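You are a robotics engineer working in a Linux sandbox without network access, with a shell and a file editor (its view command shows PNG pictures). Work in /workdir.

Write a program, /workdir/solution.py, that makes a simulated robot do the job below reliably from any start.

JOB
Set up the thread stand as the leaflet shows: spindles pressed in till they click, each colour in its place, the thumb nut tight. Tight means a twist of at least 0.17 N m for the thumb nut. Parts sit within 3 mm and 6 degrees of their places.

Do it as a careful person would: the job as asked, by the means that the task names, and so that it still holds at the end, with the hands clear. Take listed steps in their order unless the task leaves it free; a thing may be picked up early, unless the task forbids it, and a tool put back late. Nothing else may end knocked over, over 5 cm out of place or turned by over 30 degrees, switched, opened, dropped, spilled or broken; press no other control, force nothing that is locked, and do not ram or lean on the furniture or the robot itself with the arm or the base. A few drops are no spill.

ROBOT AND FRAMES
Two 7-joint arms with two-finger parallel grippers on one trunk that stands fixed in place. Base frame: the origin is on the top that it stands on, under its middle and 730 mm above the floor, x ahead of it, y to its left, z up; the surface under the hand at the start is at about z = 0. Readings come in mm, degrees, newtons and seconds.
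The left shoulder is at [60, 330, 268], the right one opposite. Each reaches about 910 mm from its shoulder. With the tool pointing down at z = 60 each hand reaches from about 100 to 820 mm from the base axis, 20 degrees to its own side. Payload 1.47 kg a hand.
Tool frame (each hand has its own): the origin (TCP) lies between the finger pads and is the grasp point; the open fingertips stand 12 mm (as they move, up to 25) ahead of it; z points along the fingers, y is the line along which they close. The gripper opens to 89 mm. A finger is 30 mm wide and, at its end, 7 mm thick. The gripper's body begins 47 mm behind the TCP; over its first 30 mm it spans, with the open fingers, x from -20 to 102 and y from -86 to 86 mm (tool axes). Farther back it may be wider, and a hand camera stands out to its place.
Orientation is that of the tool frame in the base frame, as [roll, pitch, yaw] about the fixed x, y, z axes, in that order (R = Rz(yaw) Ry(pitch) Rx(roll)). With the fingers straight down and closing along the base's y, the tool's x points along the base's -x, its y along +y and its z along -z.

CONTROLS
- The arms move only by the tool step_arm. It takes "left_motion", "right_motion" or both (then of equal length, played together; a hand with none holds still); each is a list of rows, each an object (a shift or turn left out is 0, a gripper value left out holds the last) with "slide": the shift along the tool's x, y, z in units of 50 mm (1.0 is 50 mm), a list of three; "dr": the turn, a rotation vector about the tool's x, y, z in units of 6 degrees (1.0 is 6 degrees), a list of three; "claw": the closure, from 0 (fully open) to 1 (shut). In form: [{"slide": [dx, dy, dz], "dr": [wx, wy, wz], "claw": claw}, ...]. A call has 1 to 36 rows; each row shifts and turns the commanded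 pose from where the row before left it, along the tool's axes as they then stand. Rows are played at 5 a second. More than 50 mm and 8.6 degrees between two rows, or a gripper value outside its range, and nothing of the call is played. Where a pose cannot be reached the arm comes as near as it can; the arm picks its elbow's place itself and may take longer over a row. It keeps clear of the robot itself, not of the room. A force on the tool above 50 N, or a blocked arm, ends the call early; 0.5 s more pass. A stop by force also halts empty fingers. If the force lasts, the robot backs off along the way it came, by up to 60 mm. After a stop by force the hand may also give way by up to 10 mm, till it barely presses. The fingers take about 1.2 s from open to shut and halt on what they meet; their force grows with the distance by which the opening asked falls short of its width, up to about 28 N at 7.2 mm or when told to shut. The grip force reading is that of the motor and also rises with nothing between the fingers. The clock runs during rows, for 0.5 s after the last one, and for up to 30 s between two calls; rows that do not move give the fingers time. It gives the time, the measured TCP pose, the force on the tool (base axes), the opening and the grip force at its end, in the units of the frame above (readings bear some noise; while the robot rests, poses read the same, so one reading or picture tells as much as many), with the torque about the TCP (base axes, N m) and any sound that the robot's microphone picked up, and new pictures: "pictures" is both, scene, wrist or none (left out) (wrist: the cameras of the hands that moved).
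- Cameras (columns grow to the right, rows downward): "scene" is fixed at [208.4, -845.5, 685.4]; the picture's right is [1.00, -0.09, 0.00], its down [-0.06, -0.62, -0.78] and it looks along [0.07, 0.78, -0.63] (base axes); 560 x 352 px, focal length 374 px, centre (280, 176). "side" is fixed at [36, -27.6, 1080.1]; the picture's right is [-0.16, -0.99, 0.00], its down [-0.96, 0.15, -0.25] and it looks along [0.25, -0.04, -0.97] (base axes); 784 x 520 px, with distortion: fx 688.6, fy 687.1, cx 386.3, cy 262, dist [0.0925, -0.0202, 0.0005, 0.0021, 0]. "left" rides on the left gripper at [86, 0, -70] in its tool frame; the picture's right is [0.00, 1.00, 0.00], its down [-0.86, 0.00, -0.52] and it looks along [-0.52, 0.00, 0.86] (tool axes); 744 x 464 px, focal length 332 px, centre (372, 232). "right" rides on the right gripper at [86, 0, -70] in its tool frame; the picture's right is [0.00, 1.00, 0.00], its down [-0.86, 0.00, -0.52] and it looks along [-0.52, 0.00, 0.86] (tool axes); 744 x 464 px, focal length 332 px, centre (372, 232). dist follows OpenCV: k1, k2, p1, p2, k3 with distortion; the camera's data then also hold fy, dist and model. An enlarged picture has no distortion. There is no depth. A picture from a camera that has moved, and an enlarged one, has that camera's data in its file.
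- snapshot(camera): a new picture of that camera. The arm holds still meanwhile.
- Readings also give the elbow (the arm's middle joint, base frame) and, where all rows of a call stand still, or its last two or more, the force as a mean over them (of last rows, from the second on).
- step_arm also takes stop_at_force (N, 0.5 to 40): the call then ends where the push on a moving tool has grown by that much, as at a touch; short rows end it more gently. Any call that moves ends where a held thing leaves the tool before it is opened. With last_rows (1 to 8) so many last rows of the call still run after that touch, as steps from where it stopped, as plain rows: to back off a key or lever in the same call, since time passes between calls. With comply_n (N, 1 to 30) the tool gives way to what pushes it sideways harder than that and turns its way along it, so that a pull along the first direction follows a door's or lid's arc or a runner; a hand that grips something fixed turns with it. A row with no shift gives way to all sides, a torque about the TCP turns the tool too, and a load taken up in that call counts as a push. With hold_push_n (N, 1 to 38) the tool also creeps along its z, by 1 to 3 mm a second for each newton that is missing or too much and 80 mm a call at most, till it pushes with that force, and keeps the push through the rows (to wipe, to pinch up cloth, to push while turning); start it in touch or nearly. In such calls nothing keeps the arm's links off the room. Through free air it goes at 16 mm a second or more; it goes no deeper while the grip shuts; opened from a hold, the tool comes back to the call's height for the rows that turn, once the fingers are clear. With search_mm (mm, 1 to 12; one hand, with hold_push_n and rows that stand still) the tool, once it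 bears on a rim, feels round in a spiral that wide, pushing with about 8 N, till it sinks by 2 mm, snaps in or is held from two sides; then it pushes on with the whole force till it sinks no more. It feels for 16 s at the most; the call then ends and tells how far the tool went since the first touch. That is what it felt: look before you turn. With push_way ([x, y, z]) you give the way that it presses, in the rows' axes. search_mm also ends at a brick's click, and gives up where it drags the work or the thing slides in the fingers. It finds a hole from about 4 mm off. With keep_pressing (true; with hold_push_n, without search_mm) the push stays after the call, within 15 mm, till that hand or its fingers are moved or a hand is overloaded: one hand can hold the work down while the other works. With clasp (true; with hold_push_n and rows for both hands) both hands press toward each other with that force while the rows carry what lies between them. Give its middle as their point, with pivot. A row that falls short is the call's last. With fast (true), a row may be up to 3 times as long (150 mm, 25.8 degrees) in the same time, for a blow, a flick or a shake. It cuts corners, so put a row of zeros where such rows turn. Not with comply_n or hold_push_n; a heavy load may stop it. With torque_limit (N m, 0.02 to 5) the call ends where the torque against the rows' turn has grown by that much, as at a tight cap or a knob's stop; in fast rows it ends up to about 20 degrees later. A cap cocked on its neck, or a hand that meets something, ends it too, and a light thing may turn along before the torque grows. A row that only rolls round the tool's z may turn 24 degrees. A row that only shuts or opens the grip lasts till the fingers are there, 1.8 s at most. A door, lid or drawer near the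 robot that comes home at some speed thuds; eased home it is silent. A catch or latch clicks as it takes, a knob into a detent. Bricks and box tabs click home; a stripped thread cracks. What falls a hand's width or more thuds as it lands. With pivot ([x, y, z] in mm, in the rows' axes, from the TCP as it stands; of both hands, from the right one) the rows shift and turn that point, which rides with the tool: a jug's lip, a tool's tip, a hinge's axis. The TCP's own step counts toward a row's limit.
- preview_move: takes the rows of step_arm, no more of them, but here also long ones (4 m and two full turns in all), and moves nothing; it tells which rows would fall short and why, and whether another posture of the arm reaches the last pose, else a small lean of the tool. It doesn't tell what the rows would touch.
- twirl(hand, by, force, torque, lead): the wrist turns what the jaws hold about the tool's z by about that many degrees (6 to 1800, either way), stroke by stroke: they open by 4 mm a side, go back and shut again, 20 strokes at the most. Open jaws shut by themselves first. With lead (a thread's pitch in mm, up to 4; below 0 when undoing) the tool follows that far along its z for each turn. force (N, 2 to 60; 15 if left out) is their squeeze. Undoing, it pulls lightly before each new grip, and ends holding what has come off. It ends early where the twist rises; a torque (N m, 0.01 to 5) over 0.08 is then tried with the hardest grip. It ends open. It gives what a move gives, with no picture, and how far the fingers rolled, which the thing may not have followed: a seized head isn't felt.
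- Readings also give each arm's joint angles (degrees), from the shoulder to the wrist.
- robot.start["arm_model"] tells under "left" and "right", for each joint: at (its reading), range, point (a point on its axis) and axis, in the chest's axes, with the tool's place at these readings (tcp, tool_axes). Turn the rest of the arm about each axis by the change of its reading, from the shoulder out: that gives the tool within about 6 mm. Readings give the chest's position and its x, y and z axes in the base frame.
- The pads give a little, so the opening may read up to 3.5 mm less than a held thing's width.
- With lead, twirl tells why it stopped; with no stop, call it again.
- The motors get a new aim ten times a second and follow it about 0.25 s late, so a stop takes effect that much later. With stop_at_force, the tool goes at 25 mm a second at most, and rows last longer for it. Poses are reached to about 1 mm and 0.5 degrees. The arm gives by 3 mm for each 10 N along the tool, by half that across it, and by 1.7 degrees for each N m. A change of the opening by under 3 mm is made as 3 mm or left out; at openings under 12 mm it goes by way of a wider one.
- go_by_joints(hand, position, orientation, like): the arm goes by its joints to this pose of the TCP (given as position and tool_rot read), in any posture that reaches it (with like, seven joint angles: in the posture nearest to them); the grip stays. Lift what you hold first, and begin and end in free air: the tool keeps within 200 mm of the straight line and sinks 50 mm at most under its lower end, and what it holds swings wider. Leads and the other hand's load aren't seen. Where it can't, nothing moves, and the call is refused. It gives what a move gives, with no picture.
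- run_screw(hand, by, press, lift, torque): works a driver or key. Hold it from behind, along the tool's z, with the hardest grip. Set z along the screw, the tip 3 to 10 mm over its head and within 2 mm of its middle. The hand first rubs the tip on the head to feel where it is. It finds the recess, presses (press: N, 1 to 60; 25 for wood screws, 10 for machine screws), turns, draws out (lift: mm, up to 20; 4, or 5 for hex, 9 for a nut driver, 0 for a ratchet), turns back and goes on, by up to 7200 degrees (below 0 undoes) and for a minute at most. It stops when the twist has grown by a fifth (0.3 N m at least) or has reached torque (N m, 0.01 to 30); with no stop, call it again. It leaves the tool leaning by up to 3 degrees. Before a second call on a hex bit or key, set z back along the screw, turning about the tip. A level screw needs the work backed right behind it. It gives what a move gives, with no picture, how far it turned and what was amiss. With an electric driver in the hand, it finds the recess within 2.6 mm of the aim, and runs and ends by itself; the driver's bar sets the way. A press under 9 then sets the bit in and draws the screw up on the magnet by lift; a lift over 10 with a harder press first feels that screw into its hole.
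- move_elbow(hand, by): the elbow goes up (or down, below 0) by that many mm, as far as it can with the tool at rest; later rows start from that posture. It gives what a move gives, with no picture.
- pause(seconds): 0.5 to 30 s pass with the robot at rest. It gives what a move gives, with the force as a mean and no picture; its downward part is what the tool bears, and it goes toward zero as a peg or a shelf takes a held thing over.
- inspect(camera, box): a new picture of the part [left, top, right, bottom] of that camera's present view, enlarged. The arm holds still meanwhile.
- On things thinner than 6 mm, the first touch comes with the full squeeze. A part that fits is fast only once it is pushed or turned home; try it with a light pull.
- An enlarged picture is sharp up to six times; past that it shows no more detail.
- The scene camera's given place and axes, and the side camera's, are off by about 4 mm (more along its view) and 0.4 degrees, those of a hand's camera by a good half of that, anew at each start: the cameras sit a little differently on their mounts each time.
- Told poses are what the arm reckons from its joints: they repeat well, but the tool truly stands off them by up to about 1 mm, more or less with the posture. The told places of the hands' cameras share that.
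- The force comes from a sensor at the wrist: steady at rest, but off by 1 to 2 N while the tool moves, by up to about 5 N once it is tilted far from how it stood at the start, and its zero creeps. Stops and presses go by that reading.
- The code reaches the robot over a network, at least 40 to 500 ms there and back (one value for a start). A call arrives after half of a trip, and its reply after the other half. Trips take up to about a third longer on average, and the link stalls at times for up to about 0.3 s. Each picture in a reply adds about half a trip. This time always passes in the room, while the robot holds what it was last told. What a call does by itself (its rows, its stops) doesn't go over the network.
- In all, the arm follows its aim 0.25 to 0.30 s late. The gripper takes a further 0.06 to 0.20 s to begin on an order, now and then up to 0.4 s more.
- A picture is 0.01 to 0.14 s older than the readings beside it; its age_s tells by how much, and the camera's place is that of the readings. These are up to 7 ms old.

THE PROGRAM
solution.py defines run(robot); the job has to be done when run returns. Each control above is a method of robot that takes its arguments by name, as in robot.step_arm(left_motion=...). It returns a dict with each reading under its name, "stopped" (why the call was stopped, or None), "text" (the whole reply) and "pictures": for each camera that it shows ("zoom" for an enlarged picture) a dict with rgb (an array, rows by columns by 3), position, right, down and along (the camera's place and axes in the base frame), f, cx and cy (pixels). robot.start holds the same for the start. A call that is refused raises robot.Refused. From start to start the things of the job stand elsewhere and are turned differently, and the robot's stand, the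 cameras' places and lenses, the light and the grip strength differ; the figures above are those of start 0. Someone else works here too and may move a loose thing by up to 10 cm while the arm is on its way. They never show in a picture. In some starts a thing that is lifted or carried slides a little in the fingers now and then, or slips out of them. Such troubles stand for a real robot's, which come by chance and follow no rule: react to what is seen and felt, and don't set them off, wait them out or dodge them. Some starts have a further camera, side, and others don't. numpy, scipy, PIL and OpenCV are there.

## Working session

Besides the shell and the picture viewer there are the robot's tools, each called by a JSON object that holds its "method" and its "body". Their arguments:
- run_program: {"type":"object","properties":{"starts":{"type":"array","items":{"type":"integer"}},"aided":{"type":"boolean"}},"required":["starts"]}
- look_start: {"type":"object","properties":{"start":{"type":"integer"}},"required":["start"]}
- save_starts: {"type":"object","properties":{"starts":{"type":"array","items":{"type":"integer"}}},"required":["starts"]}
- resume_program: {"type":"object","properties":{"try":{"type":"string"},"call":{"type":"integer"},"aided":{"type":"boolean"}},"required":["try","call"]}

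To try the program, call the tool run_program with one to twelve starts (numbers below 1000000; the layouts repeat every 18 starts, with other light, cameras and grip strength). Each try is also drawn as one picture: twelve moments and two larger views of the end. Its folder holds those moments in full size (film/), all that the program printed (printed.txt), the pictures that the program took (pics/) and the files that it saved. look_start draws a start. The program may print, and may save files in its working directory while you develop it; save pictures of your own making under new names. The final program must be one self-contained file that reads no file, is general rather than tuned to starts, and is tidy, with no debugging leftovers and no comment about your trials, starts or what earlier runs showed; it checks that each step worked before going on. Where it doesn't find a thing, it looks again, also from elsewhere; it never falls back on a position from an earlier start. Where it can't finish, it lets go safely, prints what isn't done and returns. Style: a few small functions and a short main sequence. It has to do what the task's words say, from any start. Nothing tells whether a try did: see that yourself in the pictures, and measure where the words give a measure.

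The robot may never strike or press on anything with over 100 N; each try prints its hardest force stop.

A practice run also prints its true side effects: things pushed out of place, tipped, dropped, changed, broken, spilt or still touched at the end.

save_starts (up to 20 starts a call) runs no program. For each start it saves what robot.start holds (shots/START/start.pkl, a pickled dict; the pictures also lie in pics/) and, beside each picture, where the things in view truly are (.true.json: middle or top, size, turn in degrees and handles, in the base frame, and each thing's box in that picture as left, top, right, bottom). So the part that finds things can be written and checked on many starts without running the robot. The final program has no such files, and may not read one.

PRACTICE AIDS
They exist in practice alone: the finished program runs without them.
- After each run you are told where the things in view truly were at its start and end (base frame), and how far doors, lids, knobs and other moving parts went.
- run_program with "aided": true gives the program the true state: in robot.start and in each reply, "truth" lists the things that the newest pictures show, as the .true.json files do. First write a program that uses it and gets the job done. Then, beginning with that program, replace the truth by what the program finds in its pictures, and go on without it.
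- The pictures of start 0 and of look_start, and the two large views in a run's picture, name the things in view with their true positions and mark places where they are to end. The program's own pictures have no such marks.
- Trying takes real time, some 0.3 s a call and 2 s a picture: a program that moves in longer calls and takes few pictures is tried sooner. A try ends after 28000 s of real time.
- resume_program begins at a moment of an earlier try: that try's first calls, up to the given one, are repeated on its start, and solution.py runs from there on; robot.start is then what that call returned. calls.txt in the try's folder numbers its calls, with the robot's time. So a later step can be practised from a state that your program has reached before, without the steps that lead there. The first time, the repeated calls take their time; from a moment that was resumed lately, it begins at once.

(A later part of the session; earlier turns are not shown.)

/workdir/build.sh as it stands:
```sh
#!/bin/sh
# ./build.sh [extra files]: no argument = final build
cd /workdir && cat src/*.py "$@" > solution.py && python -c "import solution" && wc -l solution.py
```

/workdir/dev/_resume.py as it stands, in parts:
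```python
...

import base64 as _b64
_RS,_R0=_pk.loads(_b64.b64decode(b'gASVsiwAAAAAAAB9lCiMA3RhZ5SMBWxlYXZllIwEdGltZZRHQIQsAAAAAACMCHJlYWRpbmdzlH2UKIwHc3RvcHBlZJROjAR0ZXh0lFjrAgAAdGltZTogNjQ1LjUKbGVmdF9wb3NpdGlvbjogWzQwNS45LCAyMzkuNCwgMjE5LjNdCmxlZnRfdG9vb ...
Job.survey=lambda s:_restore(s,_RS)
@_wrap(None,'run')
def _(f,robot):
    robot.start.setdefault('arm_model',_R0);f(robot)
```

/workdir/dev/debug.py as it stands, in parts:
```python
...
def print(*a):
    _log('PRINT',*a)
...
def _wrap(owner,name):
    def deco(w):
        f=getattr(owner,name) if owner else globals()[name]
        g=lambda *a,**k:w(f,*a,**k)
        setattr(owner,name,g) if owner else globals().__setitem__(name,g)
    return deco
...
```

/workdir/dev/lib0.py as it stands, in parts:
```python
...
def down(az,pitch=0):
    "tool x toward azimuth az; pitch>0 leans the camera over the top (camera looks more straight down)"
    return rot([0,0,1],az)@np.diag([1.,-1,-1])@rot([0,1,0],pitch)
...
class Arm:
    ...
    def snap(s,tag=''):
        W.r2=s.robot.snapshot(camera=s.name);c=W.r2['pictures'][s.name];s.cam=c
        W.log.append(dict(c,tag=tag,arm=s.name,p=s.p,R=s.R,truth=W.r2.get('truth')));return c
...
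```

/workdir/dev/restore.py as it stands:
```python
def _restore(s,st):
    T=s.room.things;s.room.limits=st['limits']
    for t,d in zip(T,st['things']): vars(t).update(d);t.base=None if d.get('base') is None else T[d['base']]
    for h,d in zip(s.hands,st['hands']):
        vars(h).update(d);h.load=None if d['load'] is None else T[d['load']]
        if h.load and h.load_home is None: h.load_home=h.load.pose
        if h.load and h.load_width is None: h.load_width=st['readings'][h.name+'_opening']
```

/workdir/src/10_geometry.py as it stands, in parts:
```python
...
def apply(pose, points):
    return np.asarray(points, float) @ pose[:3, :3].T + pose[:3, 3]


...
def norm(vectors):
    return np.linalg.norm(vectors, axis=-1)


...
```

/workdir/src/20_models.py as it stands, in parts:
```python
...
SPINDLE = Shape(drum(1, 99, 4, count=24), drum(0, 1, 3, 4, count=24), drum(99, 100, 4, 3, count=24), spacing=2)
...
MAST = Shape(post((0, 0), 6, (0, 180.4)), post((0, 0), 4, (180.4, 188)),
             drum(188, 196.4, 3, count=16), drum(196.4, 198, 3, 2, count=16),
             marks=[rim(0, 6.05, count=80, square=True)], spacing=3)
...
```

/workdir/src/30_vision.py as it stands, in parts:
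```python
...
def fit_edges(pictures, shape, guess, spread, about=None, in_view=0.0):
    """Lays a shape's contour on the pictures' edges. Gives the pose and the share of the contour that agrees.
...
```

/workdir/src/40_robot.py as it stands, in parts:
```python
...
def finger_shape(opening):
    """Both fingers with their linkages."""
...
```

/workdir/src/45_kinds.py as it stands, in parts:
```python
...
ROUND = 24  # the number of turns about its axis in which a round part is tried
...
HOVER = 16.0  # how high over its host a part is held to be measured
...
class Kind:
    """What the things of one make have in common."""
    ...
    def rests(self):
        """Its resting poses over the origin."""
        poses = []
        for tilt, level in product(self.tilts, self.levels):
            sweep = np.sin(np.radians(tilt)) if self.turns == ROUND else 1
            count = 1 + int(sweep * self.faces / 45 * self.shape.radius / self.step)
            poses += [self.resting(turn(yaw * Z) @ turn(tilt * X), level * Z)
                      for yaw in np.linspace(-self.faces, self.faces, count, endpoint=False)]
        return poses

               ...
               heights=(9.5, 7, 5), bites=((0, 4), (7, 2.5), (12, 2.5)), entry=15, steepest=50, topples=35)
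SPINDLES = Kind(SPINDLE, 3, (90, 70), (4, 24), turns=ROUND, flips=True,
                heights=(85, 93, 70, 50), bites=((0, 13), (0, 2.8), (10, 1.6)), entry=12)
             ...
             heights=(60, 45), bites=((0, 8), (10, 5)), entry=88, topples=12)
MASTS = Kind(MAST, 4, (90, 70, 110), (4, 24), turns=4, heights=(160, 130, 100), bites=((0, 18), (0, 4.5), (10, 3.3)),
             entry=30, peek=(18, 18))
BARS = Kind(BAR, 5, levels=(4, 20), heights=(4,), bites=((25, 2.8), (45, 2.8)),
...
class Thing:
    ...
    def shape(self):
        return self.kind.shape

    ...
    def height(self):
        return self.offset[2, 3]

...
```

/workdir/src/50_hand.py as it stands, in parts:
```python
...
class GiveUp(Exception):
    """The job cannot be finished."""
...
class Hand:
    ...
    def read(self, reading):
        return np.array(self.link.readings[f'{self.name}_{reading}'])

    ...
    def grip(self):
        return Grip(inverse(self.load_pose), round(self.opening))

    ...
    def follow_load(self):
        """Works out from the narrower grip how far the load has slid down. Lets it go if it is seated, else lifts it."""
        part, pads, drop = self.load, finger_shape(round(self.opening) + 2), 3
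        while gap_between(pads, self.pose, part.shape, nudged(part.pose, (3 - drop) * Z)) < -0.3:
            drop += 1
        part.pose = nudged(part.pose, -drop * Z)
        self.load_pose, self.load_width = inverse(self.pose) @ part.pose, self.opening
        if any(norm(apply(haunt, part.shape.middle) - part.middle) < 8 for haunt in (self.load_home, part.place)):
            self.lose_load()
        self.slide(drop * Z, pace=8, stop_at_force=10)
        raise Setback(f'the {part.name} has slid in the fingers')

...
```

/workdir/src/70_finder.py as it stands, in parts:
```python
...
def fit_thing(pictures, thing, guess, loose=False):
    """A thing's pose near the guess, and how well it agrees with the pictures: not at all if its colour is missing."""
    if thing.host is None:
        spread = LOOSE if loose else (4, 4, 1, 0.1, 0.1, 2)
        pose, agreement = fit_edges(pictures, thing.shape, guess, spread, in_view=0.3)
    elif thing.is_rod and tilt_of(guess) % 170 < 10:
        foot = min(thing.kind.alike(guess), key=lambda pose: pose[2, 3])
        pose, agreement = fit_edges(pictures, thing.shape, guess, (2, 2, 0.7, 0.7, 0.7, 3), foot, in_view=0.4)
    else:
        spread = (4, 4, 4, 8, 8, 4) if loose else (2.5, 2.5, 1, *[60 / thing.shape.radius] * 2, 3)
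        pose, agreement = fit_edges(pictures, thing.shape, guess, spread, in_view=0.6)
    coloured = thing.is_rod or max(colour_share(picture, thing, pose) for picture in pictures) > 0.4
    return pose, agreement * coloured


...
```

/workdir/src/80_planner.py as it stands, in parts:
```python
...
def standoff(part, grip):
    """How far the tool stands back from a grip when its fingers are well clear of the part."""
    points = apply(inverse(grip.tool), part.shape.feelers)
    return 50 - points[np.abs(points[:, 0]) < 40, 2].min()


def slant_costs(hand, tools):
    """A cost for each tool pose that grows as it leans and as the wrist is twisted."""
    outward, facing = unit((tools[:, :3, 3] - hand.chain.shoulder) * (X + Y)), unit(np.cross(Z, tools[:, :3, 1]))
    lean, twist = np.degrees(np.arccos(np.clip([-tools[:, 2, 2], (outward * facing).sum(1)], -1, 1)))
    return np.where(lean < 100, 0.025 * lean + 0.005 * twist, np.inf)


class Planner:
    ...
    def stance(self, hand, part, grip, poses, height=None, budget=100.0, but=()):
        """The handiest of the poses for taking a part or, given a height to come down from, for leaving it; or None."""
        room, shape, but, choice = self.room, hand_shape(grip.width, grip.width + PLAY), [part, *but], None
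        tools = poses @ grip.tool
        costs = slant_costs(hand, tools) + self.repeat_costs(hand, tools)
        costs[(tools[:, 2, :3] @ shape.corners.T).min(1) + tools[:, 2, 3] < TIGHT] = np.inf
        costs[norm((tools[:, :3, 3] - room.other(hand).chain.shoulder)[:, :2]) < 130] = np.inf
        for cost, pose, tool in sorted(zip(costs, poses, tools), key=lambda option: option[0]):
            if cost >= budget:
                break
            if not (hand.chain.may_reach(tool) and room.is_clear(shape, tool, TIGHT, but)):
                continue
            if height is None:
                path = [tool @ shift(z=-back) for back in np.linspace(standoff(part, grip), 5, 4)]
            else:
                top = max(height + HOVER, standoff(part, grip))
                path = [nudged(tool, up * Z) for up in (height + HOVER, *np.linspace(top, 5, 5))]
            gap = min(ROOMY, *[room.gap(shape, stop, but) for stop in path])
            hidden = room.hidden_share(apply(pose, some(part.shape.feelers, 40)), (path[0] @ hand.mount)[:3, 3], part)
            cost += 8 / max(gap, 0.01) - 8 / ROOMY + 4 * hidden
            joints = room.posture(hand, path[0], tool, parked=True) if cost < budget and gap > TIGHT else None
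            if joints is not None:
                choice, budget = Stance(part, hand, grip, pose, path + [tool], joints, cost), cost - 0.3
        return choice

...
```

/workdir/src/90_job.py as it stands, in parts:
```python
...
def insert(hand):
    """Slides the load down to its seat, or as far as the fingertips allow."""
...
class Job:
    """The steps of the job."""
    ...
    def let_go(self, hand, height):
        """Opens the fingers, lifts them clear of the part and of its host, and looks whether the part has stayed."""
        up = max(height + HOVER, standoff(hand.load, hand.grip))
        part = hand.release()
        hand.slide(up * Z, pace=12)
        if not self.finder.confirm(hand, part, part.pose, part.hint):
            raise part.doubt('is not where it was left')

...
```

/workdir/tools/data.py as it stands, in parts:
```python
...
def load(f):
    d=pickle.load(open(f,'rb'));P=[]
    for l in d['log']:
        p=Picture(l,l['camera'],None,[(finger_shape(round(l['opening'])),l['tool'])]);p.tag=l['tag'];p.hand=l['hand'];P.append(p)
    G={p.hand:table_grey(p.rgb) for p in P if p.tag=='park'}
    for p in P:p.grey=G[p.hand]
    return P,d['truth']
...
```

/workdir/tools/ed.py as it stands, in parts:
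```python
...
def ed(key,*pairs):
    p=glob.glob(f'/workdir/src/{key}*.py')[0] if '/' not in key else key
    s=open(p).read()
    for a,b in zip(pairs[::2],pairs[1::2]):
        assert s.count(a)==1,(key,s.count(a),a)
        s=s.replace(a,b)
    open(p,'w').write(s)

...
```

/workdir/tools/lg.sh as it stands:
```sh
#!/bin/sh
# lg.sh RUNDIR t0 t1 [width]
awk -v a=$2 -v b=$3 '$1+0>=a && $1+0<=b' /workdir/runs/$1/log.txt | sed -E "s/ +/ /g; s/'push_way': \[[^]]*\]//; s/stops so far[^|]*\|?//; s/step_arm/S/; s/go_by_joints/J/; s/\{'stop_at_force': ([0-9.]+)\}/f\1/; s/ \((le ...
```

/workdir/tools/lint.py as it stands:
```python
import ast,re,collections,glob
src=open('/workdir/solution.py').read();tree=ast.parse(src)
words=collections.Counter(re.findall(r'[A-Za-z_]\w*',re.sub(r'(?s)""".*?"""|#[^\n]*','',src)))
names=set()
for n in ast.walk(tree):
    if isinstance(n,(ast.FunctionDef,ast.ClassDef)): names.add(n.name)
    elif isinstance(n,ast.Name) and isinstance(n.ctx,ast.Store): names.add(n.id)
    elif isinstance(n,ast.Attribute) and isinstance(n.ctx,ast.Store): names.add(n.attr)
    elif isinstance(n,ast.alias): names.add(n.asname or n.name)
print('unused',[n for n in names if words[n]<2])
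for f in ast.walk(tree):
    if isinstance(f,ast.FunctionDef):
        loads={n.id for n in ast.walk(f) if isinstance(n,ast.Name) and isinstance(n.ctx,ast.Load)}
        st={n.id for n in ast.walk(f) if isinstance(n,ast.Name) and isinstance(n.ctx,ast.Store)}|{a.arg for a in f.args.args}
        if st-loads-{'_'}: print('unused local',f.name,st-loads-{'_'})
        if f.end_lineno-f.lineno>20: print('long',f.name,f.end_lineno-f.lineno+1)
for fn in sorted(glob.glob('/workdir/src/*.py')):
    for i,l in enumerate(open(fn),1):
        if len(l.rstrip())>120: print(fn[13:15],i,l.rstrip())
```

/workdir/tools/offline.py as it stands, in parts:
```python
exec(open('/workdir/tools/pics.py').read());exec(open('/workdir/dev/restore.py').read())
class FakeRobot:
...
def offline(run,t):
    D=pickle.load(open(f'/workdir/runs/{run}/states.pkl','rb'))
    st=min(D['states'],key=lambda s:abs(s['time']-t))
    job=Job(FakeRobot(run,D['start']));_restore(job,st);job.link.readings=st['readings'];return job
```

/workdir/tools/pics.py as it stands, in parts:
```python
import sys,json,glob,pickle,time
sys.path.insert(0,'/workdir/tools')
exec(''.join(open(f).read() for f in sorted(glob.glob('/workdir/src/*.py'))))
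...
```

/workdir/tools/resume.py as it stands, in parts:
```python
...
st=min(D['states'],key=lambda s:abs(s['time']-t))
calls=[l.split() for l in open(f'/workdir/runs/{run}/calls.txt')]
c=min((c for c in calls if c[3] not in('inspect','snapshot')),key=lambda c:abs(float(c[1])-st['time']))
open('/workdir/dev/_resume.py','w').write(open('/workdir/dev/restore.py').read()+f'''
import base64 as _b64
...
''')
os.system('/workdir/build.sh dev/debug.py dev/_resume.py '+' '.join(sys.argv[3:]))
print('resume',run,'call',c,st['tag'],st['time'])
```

```bash
cd /workdir && tools/lg.sh 031_start95 3645 3712 230; echo; tools/lg.sh 031_start98 2381 2431 230
```

```text
3646.8 S left 1 [372.6 213. 64. ] F [ 0. -0.3 0.2] T [0.06, 0.02, 0.0] o 19.90 
3649.1 S left 7 f5 [372.3 206.2 37.6] F [ 0.1 -0.2 0.3] T [0.06, 0.04, 0.0] o 19.90 
3650.7 S left 1 [372.3 206.3 37.6] F [-0.3 -0.3 1.4] T [-0.12, 0.02, -0.02] o 12.00 
3652.9 S left 6 [372.1 206.3 83.3] F [ 0. -0.4 -0.9] T [0.06, 0.04, 0.0] o 12.00 
3655.0 J left 0 [371.9 206. 167.3] F [ 0. -0.3 -0.7] T [0.07, 0.03, 0.0] o 12.00 [ 14. -24. 0. 152. 18. 51. 89.] 
3658.4 J left 0 [307.6 109.4 142.4] F [ 0.3 -0.4 -0.7] T [0.07, 0.04, -0.02] o 12.00 [ 15. -14. 1. 154. 55. 62. -31.] 
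3661.8 J left 0 [316.6 32.3 167.9] F [ 0.3 -0.4 -0.8] T [0.04, 0.03, -0.02] o 12.00 [ 16. -4. 0. 156. 91. 73. -152.] 
3662.9 J left 0 [316.2 32.2 162.6] F [ 0.2 -0.4 -0.7] T [0.05, 0.03, -0.01] o 12.00 [ 16. -2. 0. 156. 91. 73. -153.] 
3664.1 S left 2 [336.7 47.6 161.8] F [ 0.2 -0.2 -0.8] T [0.03, 0.03, 0.0] o 12.00 
3665.4 fit 921 fit_near MAST ag 0.94 [333.4 25. 66.4] t0.2 y-8 moved [ 0.2 -0.7 -0.2] turned [ 0.3 0. -0. ] 0.4s
3665.4 fit 922 fit_near MAST ag 0.94 [333.4 25. 66.3] t0.3 y-8 moved [ 0.2 -0.8 -0.2] turned [ 0.4 0. -0. ] 0.3s
3665.4 fit 923 fit_near MAST ag 0.94 [333.4 25. 66.3] t0.3 y-8 moved [ 0.1 -0.8 -0.2] turned [ 0.4 0. -0.1] 0.5s
3665.4 fit 924 measure_hosts STAND ag 0.77 [308. -31.2 0.1] t0.1 y-8 moved [ 0.3 0.6 -0.5] turned [ 0. 0. -0.2] 1.3s
3671.0 S left 6 [316.4 33.9 155. ] F [ 0.3 -0.3 -0.8] T [0.03, 0.03, -0.03] o 12.00 
3672.3 S left 2 f4 [317.2 32.3 149.1] F [ 0.2 -0.3 -0.6] T [0.06, 0.03, -0.02] o 12.00 
3675.2 S left 10 f3.5 [316.8 33.6 139. ] F [-0.2 -1.7 -0.2] T [-0.05, 0.08, -0.04] o 12.00 
3675.2 lower mast (23, 1, 3.5) True [-0.3 -0. 22.8]
3676.7 S left 3 f6 [316.5 33.3 128.3] F [ 0.2 -1.1 -0.5] T [-0.02, 0.02, -0.01] o 12.00 
3676.7 lower mast (12,) True [-0.5 -0. 12. ]
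3680.7 S left 20 f4 [317.3 33.6 116.8] F [-0.2 -1. 0.5] T [-0.04, 0.06, -0.03] o 12.00 stopped in row 16: FORCE
3680.7 lower mast (-7,) False [0.2 0.2 0.6]
3682.2 S left 1 [317.4 34.5 116.7] F [ 0.3 -0.4 0.1] T [0.04, 0.04, -0.03] o 20.40 
3683.8 S left 4 [316.6 34.7 162.6] F [ 0.2 -0.5 0.2] T [0.04, 0.02, -0.03] o 20.40 
3685.1 fit 925 confirm MAST ag 0.89 [313.9 11.4 20.3] t0.1 y-8 moved [0.2 0.9 0.2] turned [0.1 0. 0.1] 0.5s
3685.1 fit 926 confirm MAST ag 0.90 [314. 11.8 20.4] t0.2 y-8 moved [-0.4 0.3 -0.2] turned [ 0. -0.1 0.1] 0.4s
3685.1 confirm mast True [314. 11.8 20.4] t0.2 y-8 err [-0.2 0.5 0.4] tilt 0 offset [-0. 1.4 0.3] t0.1 y0
3688.1 S left 1 [316.5 34.8 162.6] F [ 0.1 -0.4 0.1] T [0.03, 0.03, -0.01] o 12.00 
3693.1 J left 0 [333.7 114.7 216.9] F [ 0.6 -0.5 0.7] T [0.1, 0.05, -0.06] o 0.00 [ 4. -24. -0. 147. 45. 75. -76.] stopped: the held thing left the tool
3693.1 PRINT Trying again: stopped: the held thing left the tool; the commanded pose is now the measured one.
3694.7 J left 0 [333.5 114.8 263.7] F [ 0.1 -0.3 0.1] T [0.05, 0.04, -0.01] o 0.00 [ 8. -26. 0. 146. 52. 76. -88.] 
3696.8 J left 0 [313.9 10.8 263.5] F [-0.1 -0.1 0.2] T [0.03, 0.02, -0.01] o 0.00 [ 52. -13. 0. 125. -0. 68. -46.] 
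3697.9 J left 0 [313.7 11.4 258.5] F [-0.1 -0.3 0.4] T [0.05, 0.0, 0.0] o 0.00 [ 52. -13. 0. 126. -0. 68. -46.] 
3704.9 S left 31 f5 [313.5 11.4 211.7] F [ 0. -0.1 0.5] T [0.04, 0.03, 0.0] o 0.00 
3706.5 S left 4 [313.5 11.6 289. ] F [ 0. -0.3 0.3] T [0.06, 0.03, 0.0] o 0.00 
3706.5 PRINT Trying again: the mast is not at its depth.
3708.5 J left 0 [352.8 -37.9 292.2] F [-0.1 -0.2 0.4] T [0.04, 0.02, 0.0] o 0.00 [ 52. -2. 0. 108. 0. 73. 0.] 
3710.8 S left 1 [352.6 -37.7 292.1] F [0. 0. 0.4] T [0.03, 0.02, 0.0] o 88.80 

2381.1 J left 0 [215.7 84.9 193.5] F [-0.5 -0.2 -1.3] T [0.01, 0.02, -0.06] o 12.10 [ 35. 8. -2. 124. 28. 102. 8.] 
2381.1 PRINT Trying again: J was refused: it found no way there; nothing moved.
2383.9 J left 0 [235. 49.7 211.1] F [ 0.1 0.1 -0.5] T [0.04, -0.07, 0.02] o 12.10 [ 19. -8. -0. 146. 58. 88. -68.] 
2386.3 J left 0 [308.3 90.6 202.3] F [0.9 0.5 0.2] T [0.18, -0.02, -0.12] o 12.10 [ 5. -23. 0. 168. 88. 74. -144.] 
2387.4 S left 2 [324.6 109.3 202.6] F [1.2 0.7 0.1] T [0.15, -0.02, -0.16] o 12.10 
2388.7 fit 621 fit_near MAST ag 0.95 [325.1 82.8 66.5] t0.9 y2 moved [ 0.1 -0.9 0.2] turned [-0.8 -0.1 -0. ] 0.4s
2388.7 fit 622 fit_near MAST ag 0.95 [325.1 82.8 66.5] t0.9 y2 moved [ 0.1 -0.9 0.3] turned [-0.8 -0.1 -0. ] 0.3s
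2388.7 fit 623 fit_near MAST ag 0.95 [325.1 82.8 66.5] t0.9 y2 moved [ 0.1 -0.9 0.3] turned [-0.8 -0.1 -0.1] 0.4s
2388.7 fit 624 measure_hosts STAND ag 0.87 [310.8 24.4 -0.1] t0.2 y3 moved [ 0.4 0. -0.6] turned [-0. -0. -0.2] 0.9s
2393.1 S left 6 [307.9 90.1 195.2] F [ 1.5 0.4 -0.5] T [0.07, 0.0, -0.2] o 12.10 
2394.4 S left 3 f4 [307.8 91.3 189.2] F [ 0.9 0.7 -0.1] T [0.13, -0.02, -0.13] o 12.10 
2397.3 S left 11 f3.5 [308. 91. 178.8] F [1.3 0.6 0. ] T [0.14, 0.0, -0.16] o 12.10 
2397.3 lower mast (23, 1, 3.5) True [ 0. -0.3 23. ]
2398.7 S left 3 f6 [308. 91.1 167.3] F [1.5 0.5 0.2] T [0.18, 0.0, -0.19] o 12.10 
2398.7 lower mast (12,) True [-0. -0.2 11.5]
2402.5 S left 19 f4 [308.2 91.7 156.2] F [1.3 0.2 1.3] T [0.11, 0.02, -0.18] o 12.10 stopped in row 16: FORCE
2402.5 lower mast (-7,) False [-0. 0.8 0.3]
2403.6 S left 1 [308.1 91.7 156.2] F [1.3 0.5 0.9] T [0.15, 0.0, -0.17] o 20.10 
2405.2 S left 4 [307.9 92.1 202.3] F [1.3 0.6 0.8] T [0.13, -0.01, -0.17] o 20.10 
2406.3 fit 625 confirm MAST ag 0.87 [308.9 67.3 20.2] t0.1 y2 moved [-0.4 0.9 0.2] turned [ 0. -0.2 -0.2] 0.4s
2406.3 fit 626 confirm MAST ag 0.88 [308.9 67.5 20.3] t0.2 y2 moved [-0.4 0.3 0. ] turned [ 0. -0.2 -0.1] 0.3s
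2406.3 confirm mast True [308.9 67.5 20.3] t0.2 y2 err [-0.2 0.3 0.3] tilt 0 offset [-0.1 1.2 0.3] t0.2 y-0
2408.8 S left 1 [308. 92. 202.2] F [1.1 0.7 0.7] T [0.13, -0.02, -0.14] o 12.10 
2411.1 J left 0 [318.7 174.7 194.8] F [0.8 0.7 0.5] T [0.01, 0.04, -0.08] o 0.00 [-10. -35. -0. 160. 44. 68. -71.] stopped: the held thing left the tool
2411.1 PRINT Trying again: stopped: the held thing left the tool; the commanded pose is now the measured one.
2412.9 J left 0 [318.9 175.1 264.6] F [0.6 0.3 0.9] T [0.11, 0.03, -0.05] o 0.00 [ -5. -43. 0. 158. 53. 76. -85.] 
2416.4 J left 0 [309.2 67.1 263.9] F [0.6 1.1 0.1] T [-0.16, 0.11, 0.0] o 0.00 [ 47. -22. 0. 133. -0. 69. 49.] 
2417.5 J left 0 [309.5 67.1 258.7] F [0.1 0.7 0.4] T [-0.11, 0.03, 0.0] o 0.00 [ 47. -22. 0. 133. -0. 69. 49.] 
2424.4 S left 31 f5 [309.1 67. 211.5] F [0.4 0.9 0.2] T [-0.14, 0.06, -0.01] o 0.00 
2425.9 S left 4 [308.5 67.4 289.7] F [0.4 0.9 0.2] T [-0.13, 0.07, -0.01] o 0.00 
2425.9 PRINT Trying again: the mast is not at its depth.
2427.8 J left 0 [353.3 19.3 297.5] F [0.3 0.9 0.1] T [-0.14, 0.05, 0.0] o 0.00 [ 47. -10. 0. 116. 0. 74. 0.] 
2430.1 S left 1 [353.3 19.5 297.4] F [0.3 0.9 0.2] T [-0.14, 0.05, 0.0] o 88.70 
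```

```bash
cd /workdir && cp -r src dev/src_v6pre && cat tools/ed.py && python - <<'E'
import sys
sys.path.insert(0,'/workdir/tools'); from ed import *
ed('80','''def slant_costs(hand, tools):''','''def rise(part, grip, pose, height):
    """How far the fingers rise from a part left at a pose to be well clear of it, and of a host of that height."""
    lowest = apply(pose @ grip.tool, finger_shape(grip.width).corners)[:, 2].min()
    return max(height + HOVER, standoff(part, grip), apply(pose, part.shape.corners)[:, 2].max() + HOVER - lowest)


def slant_costs(hand, tools):''',
'''                top = max(height + HOVER, standoff(part, grip))
''','''                top = rise(part, grip, pose, height)
''')
ed('90','''        up = max(height + HOVER, standoff(hand.load, hand.grip))
''','''        up = rise(hand.load, hand.grip, hand.load.pose, height)
''')
ed('50','''"""Works out from the narrower grip how far the load has slid down. Lets it go if it is seated, else lifts it."""''',
'''"""Tells from the narrower grip how far the load has slid down. Lets it go if it is seated, else lifts it."""''')
E
./build.sh && python tools/lint.py; cat tools/pics.py tools/plan.py
```

```text
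import glob
def ed(key,*pairs):
    p=glob.glob(f'/workdir/src/{key}*.py')[0] if '/' not in key else key
    s=open(p).read()
    for a,b in zip(pairs[::2],pairs[1::2]):
        assert s.count(a)==1,(key,s.count(a),a)
        s=s.replace(a,b)
    open(p,'w').write(s)

def between(key,a,b,new):
    p=glob.glob(f'/workdir/src/{key}*.py')[0] if '/' not in key else key
    s=open(p).read();i=s.index(a);j=s.index(b,i) if b else len(s)
    open(p,'w').write(s[:i]+new+s[j:])
1844 solution.py
unused ['run']
long fit_edges 25
long stance 24
import sys,json,glob,pickle,time
sys.path.insert(0,'/workdir/tools')
exec(''.join(open(f).read() for f in sorted(glob.glob('/workdir/src/*.py'))))
from tile import tile
np.set_printoptions(precision=1,suppress=True,linewidth=190)
def shot_of(fn):
    d=json.load(open(fn.rsplit('.',1)[0]+'.json'));d['rgb']=cv2.imread(fn)[:,:,::-1].copy();return d
def draw(pic,*items):
    im=pic.rgb[:,:,::-1].copy()
    for shape,pose in items:
        pts=apply(pose,shape.contour(apply(inverse(pose),pic.eye))[0]);pts=pts[pic.shows(pts)]
        for u,v in pic.project(pts): cv2.circle(im,(int(round(u*16)),int(round(v*16))),16,(255,0,255),-1,cv2.LINE_8,4)
    return im
def pp(p): return '%s t%.1f y%.0f'%(p[:3,3],tilt_of(p),np.degrees(np.arctan2(p[1,0],p[0,0])))
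exec(open('/workdir/tools/offline.py').read())
def sim(run,only=None):
    job=offline(run,0);print('==',run)
    for part in job.parts:
        pl=Planner(job.room,part)
        for n in range(6):
            t=time.time();s=pl.next_take(part)
            if not s: print(part.name,'IMPOSSIBLE',pp(part.pose),'%.0fs'%(time.time()-t),flush=True);break
            p,k=s.part,s.part.kind
            l=p is part and k.can_be_fitted(s.hand,s.grip) and pl.stance(s.hand,p,s.grip,k.alike(p.place),k.entry)
            home=bool(l)
            for goals in () if l else pl.rest_stops(p): l=l or pl.stance(s.hand,p,s.grip,goals,REST_ENTRY)
            if not home or n or s.cost+l.cost+s.grip.cost>5 or time.time()-t>10:
                print(part.name,':',p.name,s.hand.name,'pitch %.0f'%np.degrees(np.arctan2(s.grip.tool[2,0],-s.grip.tool[2,2])),inverse(s.grip.tool)[[0,2],3],'c %.1f %.1f %.1f'%(s.grip.cost,s.cost,l.cost),s.joints[[2,3]].round(),'HOME' if home else pp(l.pose),'%.0fs'%(time.time()-t),flush=True)
            if home: break
            p.pose=l.pose
            if tilt_of(p.pose)<45: p.pose=p.righted
        part.pose,part.base,part.done=part.place,part.host,True
if __name__=='__main__':
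    for r in sys.argv[1:]: sim(r)
```

```bash
cd /workdir && python - <<'E'
import sys
sys.path.insert(0,'/workdir/tools'); from ed import *
ed('45','''if self.turns == ROUND else 1
            count''','''if self.turns > 1 else 1
            count''',
'SPINDLES = Kind(SPINDLE, 3, (90, 70), (4, 24)','SPINDLES = Kind(SPINDLE, 3, (0, 70, 90), (4, 24)',
'''MASTS = Kind(MAST, 4, (90, 70, 110), (4, 24), turns=4, heights=(160, 130, 100), bites=((0, 18), (0, 4.5), (10, 3.3)),
             entry=30, peek=(18, 18))''','''MASTS = Kind(MAST, 4, (0, 70, 90, 110), (4, 24), turns=4,
             heights=(160, 130, 100), bites=((0, 18), (0, 4.5), (10, 3.3)), entry=30, peek=(18, 18))''')
ed('70','''        pose, agreement = fit_edges(pictures, thing.shape, guess, (2, 2, 0.7, 0.7, 0.7, 3), foot, in_view=0.4)
''','''        spread = (4, 4, 4, 0.7, 0.7, 25) if loose else (2, 2, 0.7, 0.7, 0.7, 3)
        pose, agreement = fit_edges(pictures, thing.shape, guess, spread, foot, in_view=0.4)
''')
E
for r in 0 19 57 76 95 96 99; do echo == $r; grep -E "DROP|RESULT" runs/031_start$r/log.txt | grep -E "spindle|mast" | cut -c1-70; done; cat dev/stop1.py dev/skipdone.py dev/restore.py
```

```text
== 0
 388.0 DROP left spindle [ 249.9 -105.1  102.4]
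1072.7 RESULT FAIL left spindle 705 too long [([310.0, 255.0, 58.0], 0
1092.7 DROP middle spindle [326.1  21.7 134.4]
1263.7 RESULT ok middle spindle 187
1282.3 DROP right spindle [351.  143.5 142.9]
1469.0 RESULT ok right spindle 205
5326.6 DROP mast [ 329.1 -431.   180. ]
6021.2 RESULT FAIL mast 720 the mast is not right after 20 tries [([31
== 19
 367.9 DROP left spindle [315.8  75.1 101.4]
1059.0 RESULT FAIL left spindle 710 too long [([351.0, 280.0, 58.0], 0
1081.5 DROP middle spindle [359.  147.9 119.4]
1201.6 RESULT ok middle spindle 135
1215.8 DROP right spindle [395.  151.4 117.1]
1902.5 RESULT FAIL right spindle 701 too long [([397.0, 153.0, 58.0], 
2980.8 DROP mast [355.8  62.  162.7]
3661.1 RESULT FAIL mast 701 too long [([356.0, 61.0, 99.0], 0)]
== 57
 492.7 DROP left spindle [297.3   2.8 124.7]
 718.0 RESULT ok left spindle 242
 734.4 DROP middle spindle [327.6  -8.6 130.7]
 845.8 RESULT ok middle spindle 128
 859.9 DROP right spindle [365.9  60.8 140.9]
 976.6 RESULT ok right spindle 131
1856.4 DROP mast [391.3 116.9 168.7]
2544.6 RESULT FAIL mast 705 too long [([391.0, 115.0, 107.0], 0)]
== 76
 431.1 DROP left spindle [234.4 122.2 101.2]
1116.2 RESULT FAIL left spindle 705 too long [([253.0, 356.0, 58.0], 0
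1138.0 DROP middle spindle [257.2 151.6 111.6]
1820.7 RESULT FAIL middle spindle 701 too long [([253.0, 356.0, 58.0],
1853.7 DROP right spindle [273.9 148.9 107.5]
1989.1 RESULT ok right spindle 165
3073.0 DROP mast [265.7  35.8 164.7]
3109.0 RESULT ok mast 62
== 95
 428.3 DROP left spindle [251.8   6.8 107.6]
1110.3 RESULT FAIL left spindle 703 too long [([300.0, 266.0, 58.0], 0
1130.5 DROP middle spindle [308.2  84.4 126.5]
1817.4 RESULT FAIL middle spindle 704 too long [([300.0, 266.0, 58.0],
1999.4 RESULT ok right spindle 176
3286.2 DROP mast [364.9  98.  161.6]
3966.0 RESULT FAIL mast 702 too long [([312.0, 48.0, 119.0], 0)]
== 96
 412.9 DROP left spindle [407.4  41.5 107. ]
1090.8 RESULT FAIL left spindle 700 too long [([358.0, 256.0, 58.0], 0
1129.0 DROP middle spindle [362.6  16.5 109. ]
1433.0 RESULT ok middle spindle 320
1449.5 DROP right spindle [359.1 149.1 115.8]
1588.9 RESULT ok right spindle 156
3128.0 DROP mast [455.2 117.8 194.5]
3346.8 RESULT ok mast 245
== 99
 680.1 DROP left spindle [197.4 -38.6 110.4]
 819.1 RESULT ok left spindle 162
 844.0 DROP middle spindle [262.   23.6 141.1]
 985.6 RESULT ok middle spindle 166
1009.1 DROP right spindle [316.2 -10.  152. ]
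1157.4 RESULT ok right spindle 172
2850.4 DROP mast [359.4 176.8 165.5]
3537.8 RESULT FAIL mast 709 too long [([360.0, 176.0, 107.0], 0)]

@_wrap(Job,'persist')
def _(f,s,step,part):
    if not part.done: f(s,step,part);raise GiveUp('test over')

@_wrap(Job,'persist')
def _(f,s,step,part):
    if not part.done or step!=s.fit: f(s,step,part)
def _restore(s,st):
    T=s.room.things;s.room.limits=st['limits']
    for t,d in zip(T,st['things']): vars(t).update(d);t.base=None if d.get('base') is None else T[d['base']]
    for h,d in zip(s.hands,st['hands']):
        vars(h).update(d);h.load=None if d['load'] is None else T[d['load']]
        if h.load and h.load_home is None: h.load_home=h.load.pose
        if h.load and h.load_width is None: h.load_width=st['readings'][h.name+'_opening']
```

```bash
cd /workdir && cat > tools/resumes.py <<'E'
# resumes.py RUN:TIME ... [-- extra dev files]; one build that serves several resume points
import sys,pickle,base64,os
a=sys.argv[1:];extra=a[a.index('--')+1:] if '--' in a else [];a=a[:a.index('--')] if '--' in a else a
S=[]
for x in a:
    run,t=x.split(':');t=float(t)
    D=pickle.load(open(f'/workdir/runs/{run}/states.pkl','rb'))
    st=min(D['states'],key=lambda s:abs(s['time']-t))
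    calls=[l.split() for l in open(f'/workdir/runs/{run}/calls.txt')]
    c=min((c for c in calls if c[3] not in('inspect','snapshot')),key=lambda c:abs(float(c[1])-st['time']))
    S.append((st,D['start']['arm_model']));print('resume',run,'call',c,st['tag'],st['time'])
open('/workdir/dev/_resume.py','w').write(open('/workdir/dev/restore.py').read()+f'''
import base64 as _b64
_ALL=_pk.loads(_b64.b64decode({base64.b64encode(pickle.dumps(S))!r}))
@_wrap(None,'run')
def _(f,robot):
    st,model=min(_ALL,key=lambda s:sum(norm(np.array(s[0]['readings'][h+'_position'])-robot.start[h+'_position']) for h in('left','right')))
    Job.survey=lambda s:_restore(s,st)
    robot.start.setdefault('arm_model',model);f(robot)
''')
os.system('/workdir/build.sh dev/debug.py dev/_resume.py '+' '.join(extra))
E
cat > dev/limit.py <<'E'

_T0=[]
@_wrap(Finder,'view')
def _(f,s,*a,**k):
    _T0[:]=_T0 or [_T[0]]
    if _T0[0]==0: _T0.clear()
    elif _T[0]-_T0[0]>600: raise GiveUp('too long')
    return f(s,*a,**k)
E
python - <<'E'
import pickle
for r,t0 in (('0',388),('19',368),('76',431),('95',428),('96',413),('57',1856),('19',2981),('99',2850)):
    D=pickle.load(open(f'/workdir/runs/031_start{r}/states.pkl','rb'))
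    print(r,[(s['tag'],s['time']) for s in D['states'] if t0-5<s['time']<t0+40])
E
```

```text
0 [('leave', 385.7), ('seek', 396.5)]
19 [('leave', 366.7), ('seek', 376.1)]
76 [('leave', 429.7), ('seek', 439.6)]
95 [('leave', 426.3), ('seek', 437.0)]
96 [('leave', 410.7), ('seek', 423.0)]
57 [('leave', 1855.0), ('seek', 1864.5)]
19 [('leave', 2978.4), ('seek', 2989.8)]
99 [('leave', 2848.7), ('seek', 2859.7)]
```

```bash
cd /workdir && python tools/resumes.py 031_start0:396 031_start19:376 031_start76:439 031_start95:437 031_start57:1864 031_start99:2859 -- dev/stop1.py dev/limit.py
```

```text
1970 solution.py
resume 031_start0 call ['220', '396.5', 's', 'step_arm'] seek 396.5
resume 031_start19 call ['230', '376.1', 's', 'step_arm'] seek 376.1
resume 031_start76 call ['235', '439.6', 's', 'step_arm'] seek 439.6
resume 031_start95 call ['223', '437.0', 's', 'step_arm'] seek 437.0
resume 031_start57 call ['1037', '1864.5', 's', 'step_arm'] seek 1864.5
resume 031_start99 call ['1201', '2859.7', 's', 'step_arm'] seek 2859.7
```

{"method": "resume_program", "body": {"try": "031_start0", "call": 220, "aided": true}}

```text
start 0: the program ran to its end; ended at 951 s after 297 calls; force stops 0; side effects: none; picture: runs/032_start0/film.png
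truly, at the start (base frame, mm): thread stand base middle [315.0, -98.0, 25.0], turned 9.0 degrees; cone holder middle [374.0, 68.0, 21.0], turned -92.0 degrees; red thread cone middle [321.0, -353.0, 47.0], turned 18.0 degrees; cone holder middle [424.0, 161.0, 25.0], turned 49.0 degrees; yellow thread cone middle [307.0, -447.0, 47.0], turned -84.0 degrees; cone holder middle [247.0, 234.0, 25.0], turned -112.0 degrees; blue thread cone middle [189.0, -266.0, 45.0], turned -175.0 degrees; red bobbin middle [188.0, -436.0, 11.0], turned 166.0 degrees; blue bobbin middle [278.0, -280.0, 14.0], turned 57.0 degrees; mast middle [405.0, 240.0, 107.0], turned -90.0 degrees; thread guide bar middle [397.0, -359.0, 25.0], turned -84.0 degrees; spindle middle [310.0, 255.0, 58.0], turned -90.0 degrees; spindle middle [310.0, 190.0, 58.0], turned -90.0 degrees; spindle middle [310.0, 125.0, 58.0], turned -90.0 degrees; thumb nut middle [362.0, 287.0, 19.0], turned -64.0 degrees; leaflet middle [577.0, -63.0, 133.0], turned -91.0 degrees
truly, at the end (base frame, mm): thread stand base middle [315.0, -98.0, 25.0], turned 9.0 degrees; cone holder middle [374.0, 68.0, 21.0], turned -92.0 degrees; red thread cone middle [321.0, -353.0, 47.0], turned 18.0 degrees; cone holder middle [424.0, 161.0, 25.0], turned 48.0 degrees; yellow thread cone middle [307.0, -447.0, 47.0], turned -84.0 degrees; cone holder middle [247.0, 234.0, 25.0], turned -112.0 degrees; blue thread cone middle [189.0, -266.0, 45.0], turned -175.0 degrees; red bobbin middle [285.0, -150.0, 26.0], turned -86.0 degrees; blue bobbin middle [359.0, -138.0, 26.0], turned 67.0 degrees; mast middle [405.0, 240.0, 107.0], turned -90.0 degrees; thread guide bar middle [397.0, -359.0, 25.0], turned -84.0 degrees;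 spindle middle [310.0, 255.0, 58.0], turned -90.0 degrees; spindle middle [310.0, 190.0, 58.0], turned -90.0 degrees; spindle middle [242.0, -119.0, 70.0], turned -106.0 degrees; thumb nut middle [362.0, 287.0, 19.0], turned -64.0 degrees; parts board middle [313.0, -368.0, 10.0], turned -84.0 degrees
```

{"method": "resume_program", "body": {"try": "031_start19", "call": 230, "aided": true}}

```text
start 19: the program ran to its end; ended at 463 s after 57 calls; force stops 0; side effects: none; picture: runs/033_start19/film.png
truly, at the start (base frame, mm): thread stand base middle [291.0, -27.0, 25.0], turned -21.0 degrees; cone holder middle [456.0, 231.0, 25.0], turned -146.0 degrees; red thread cone middle [382.0, -231.0, 47.0], turned 160.0 degrees; cone holder middle [237.0, 226.0, 23.0], turned 25.0 degrees; yellow thread cone middle [249.0, -408.0, 44.0], turned -93.0 degrees; cone holder middle [308.0, 229.0, 25.0], turned 18.0 degrees; blue thread cone middle [234.0, -226.0, 44.0], turned -103.0 degrees; red bobbin middle [389.0, -315.0, 14.0], turned 57.0 degrees; blue bobbin middle [305.0, -290.0, 14.0], turned -77.0 degrees; mast middle [447.0, 273.0, 107.0], turned -85.0 degrees; thread guide bar middle [461.0, -300.0, 25.0], turned -83.0 degrees; spindle middle [352.0, 280.0, 58.0], turned -85.0 degrees; spindle middle [357.0, 216.0, 58.0], turned -85.0 degrees; spindle middle [362.0, 151.0, 58.0], turned -85.0 degrees; thumb nut middle [307.0, 300.0, 19.0], turned -1.0 degrees; leaflet middle [630.0, -35.0, 133.0], turned -90.0 degrees
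truly, at the end (base frame, mm): thread stand base middle [291.0, -27.0, 25.0], turned -21.0 degrees; cone holder middle [456.0, 231.0, 25.0], turned -146.0 degrees; red thread cone middle [382.0, -231.0, 47.0], turned 160.0 degrees; cone holder middle [237.0, 227.0, 23.0], turned 25.0 degrees; yellow thread cone middle [249.0, -408.0, 44.0], turned -93.0 degrees; cone holder middle [308.0, 229.0, 25.0], turned 18.0 degrees; blue thread cone middle [234.0, -226.0, 44.0], turned -103.0 degrees; red bobbin middle [239.0, -57.0, 26.0], turned -106.0 degrees; blue bobbin middle [309.0, -84.0, 26.0], turned -24.0 degrees; mast middle [447.0, 273.0, 107.0], turned -85.0 degrees; thread guide bar middle [461.0, -300.0, 25.0], turned -83.0 degrees; spindle middle [351.0, 280.0, 58.0], turned -85.0 degrees; spindle middle [357.0, 216.0, 58.0], turned -85.0 degrees; spindle middle [218.0, -10.0, 70.0], turned -121.0 degrees; thumb nut middle [307.0, 300.0, 19.0], turned -1.0 degrees; parts board middle [372.0, 217.0, 21.0], turned -85.0 degrees
```

{"method": "resume_program", "body": {"try": "031_start57", "call": 1037, "aided": true}}

```text
start 57: the program ran to its end; ended at 2432 s after 297 calls; force stops 0; side effects: stand red was dropped, not set down; stand yellow was dropped, not set down; stand blue was dropped, not set down; picture: runs/034_start57/film.png
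truly, at the start (base frame, mm): thread stand base middle [326.0, -93.0, 25.0], turned 39.0 degrees; cone holder middle [436.0, 259.0, 25.0], turned -66.0 degrees; red thread cone middle [290.0, -381.0, 47.0], turned -103.0 degrees; cone holder middle [183.0, 256.0, 21.0], turned -166.0 degrees; yellow thread cone middle [273.0, -457.0, 47.0], turned -103.0 degrees; cone holder middle [345.0, 167.0, 25.0], turned -5.0 degrees; blue thread cone middle [308.0, -305.0, 47.0], turned -103.0 degrees; red bobbin middle [205.0, -449.0, 14.0], turned 11.0 degrees; blue bobbin middle [191.0, -284.0, 10.0], turned 71.0 degrees; mast middle [402.0, 214.0, 107.0], turned -93.0 degrees; thread guide bar middle [387.0, -403.0, 25.0], turned -103.0 degrees; spindle middle [308.0, 234.0, 58.0], turned -93.0 degrees; spindle middle [304.0, 169.0, 58.0], turned -93.0 degrees; spindle middle [301.0, 104.0, 58.0], turned -93.0 degrees; thumb nut middle [441.0, 165.0, 19.0], turned 45.0 degrees; leaflet middle [578.0, -75.0, 133.0], turned -90.0 degrees
truly, at the end (base frame, mm): thread stand base middle [325.0, -94.0, 25.0], turned 38.0 degrees; cone holder middle [272.0, -148.0, 49.0], turned 59.0 degrees; red thread cone middle [272.0, -148.0, 71.0], turned 128.0 degrees; cone holder middle [332.0, -102.0, 49.0], turned 179.0 degrees; yellow thread cone middle [253.0, -329.0, 47.0], turned -87.0 degrees; cone holder middle [412.0, 42.0, 18.0], turned 17.0 degrees; blue thread cone middle [432.0, -226.0, 20.0], turned -179.0 degrees; red bobbin middle [324.0, -154.0, 26.0], turned -88.0 degrees; blue bobbin middle [384.0, -108.0, 26.0], turned -50.0 degrees; mast middle [299.0, -61.0, 119.0], turned -142.0 degrees; thread guide bar middle [387.0, -403.0, 25.0], turned -103.0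 degrees; spindle middle [390.0, -56.0, 70.0], turned -137.0 degrees; spindle middle [331.0, -102.0, 70.0], turned 89.0 degrees; spindle middle [272.0, -148.0, 70.0], turned 75.0 degrees; thumb nut middle [441.0, 165.0, 19.0], turned 45.0 degrees; parts board middle [305.0, -384.0, 10.0], turned -103.0 degrees
```

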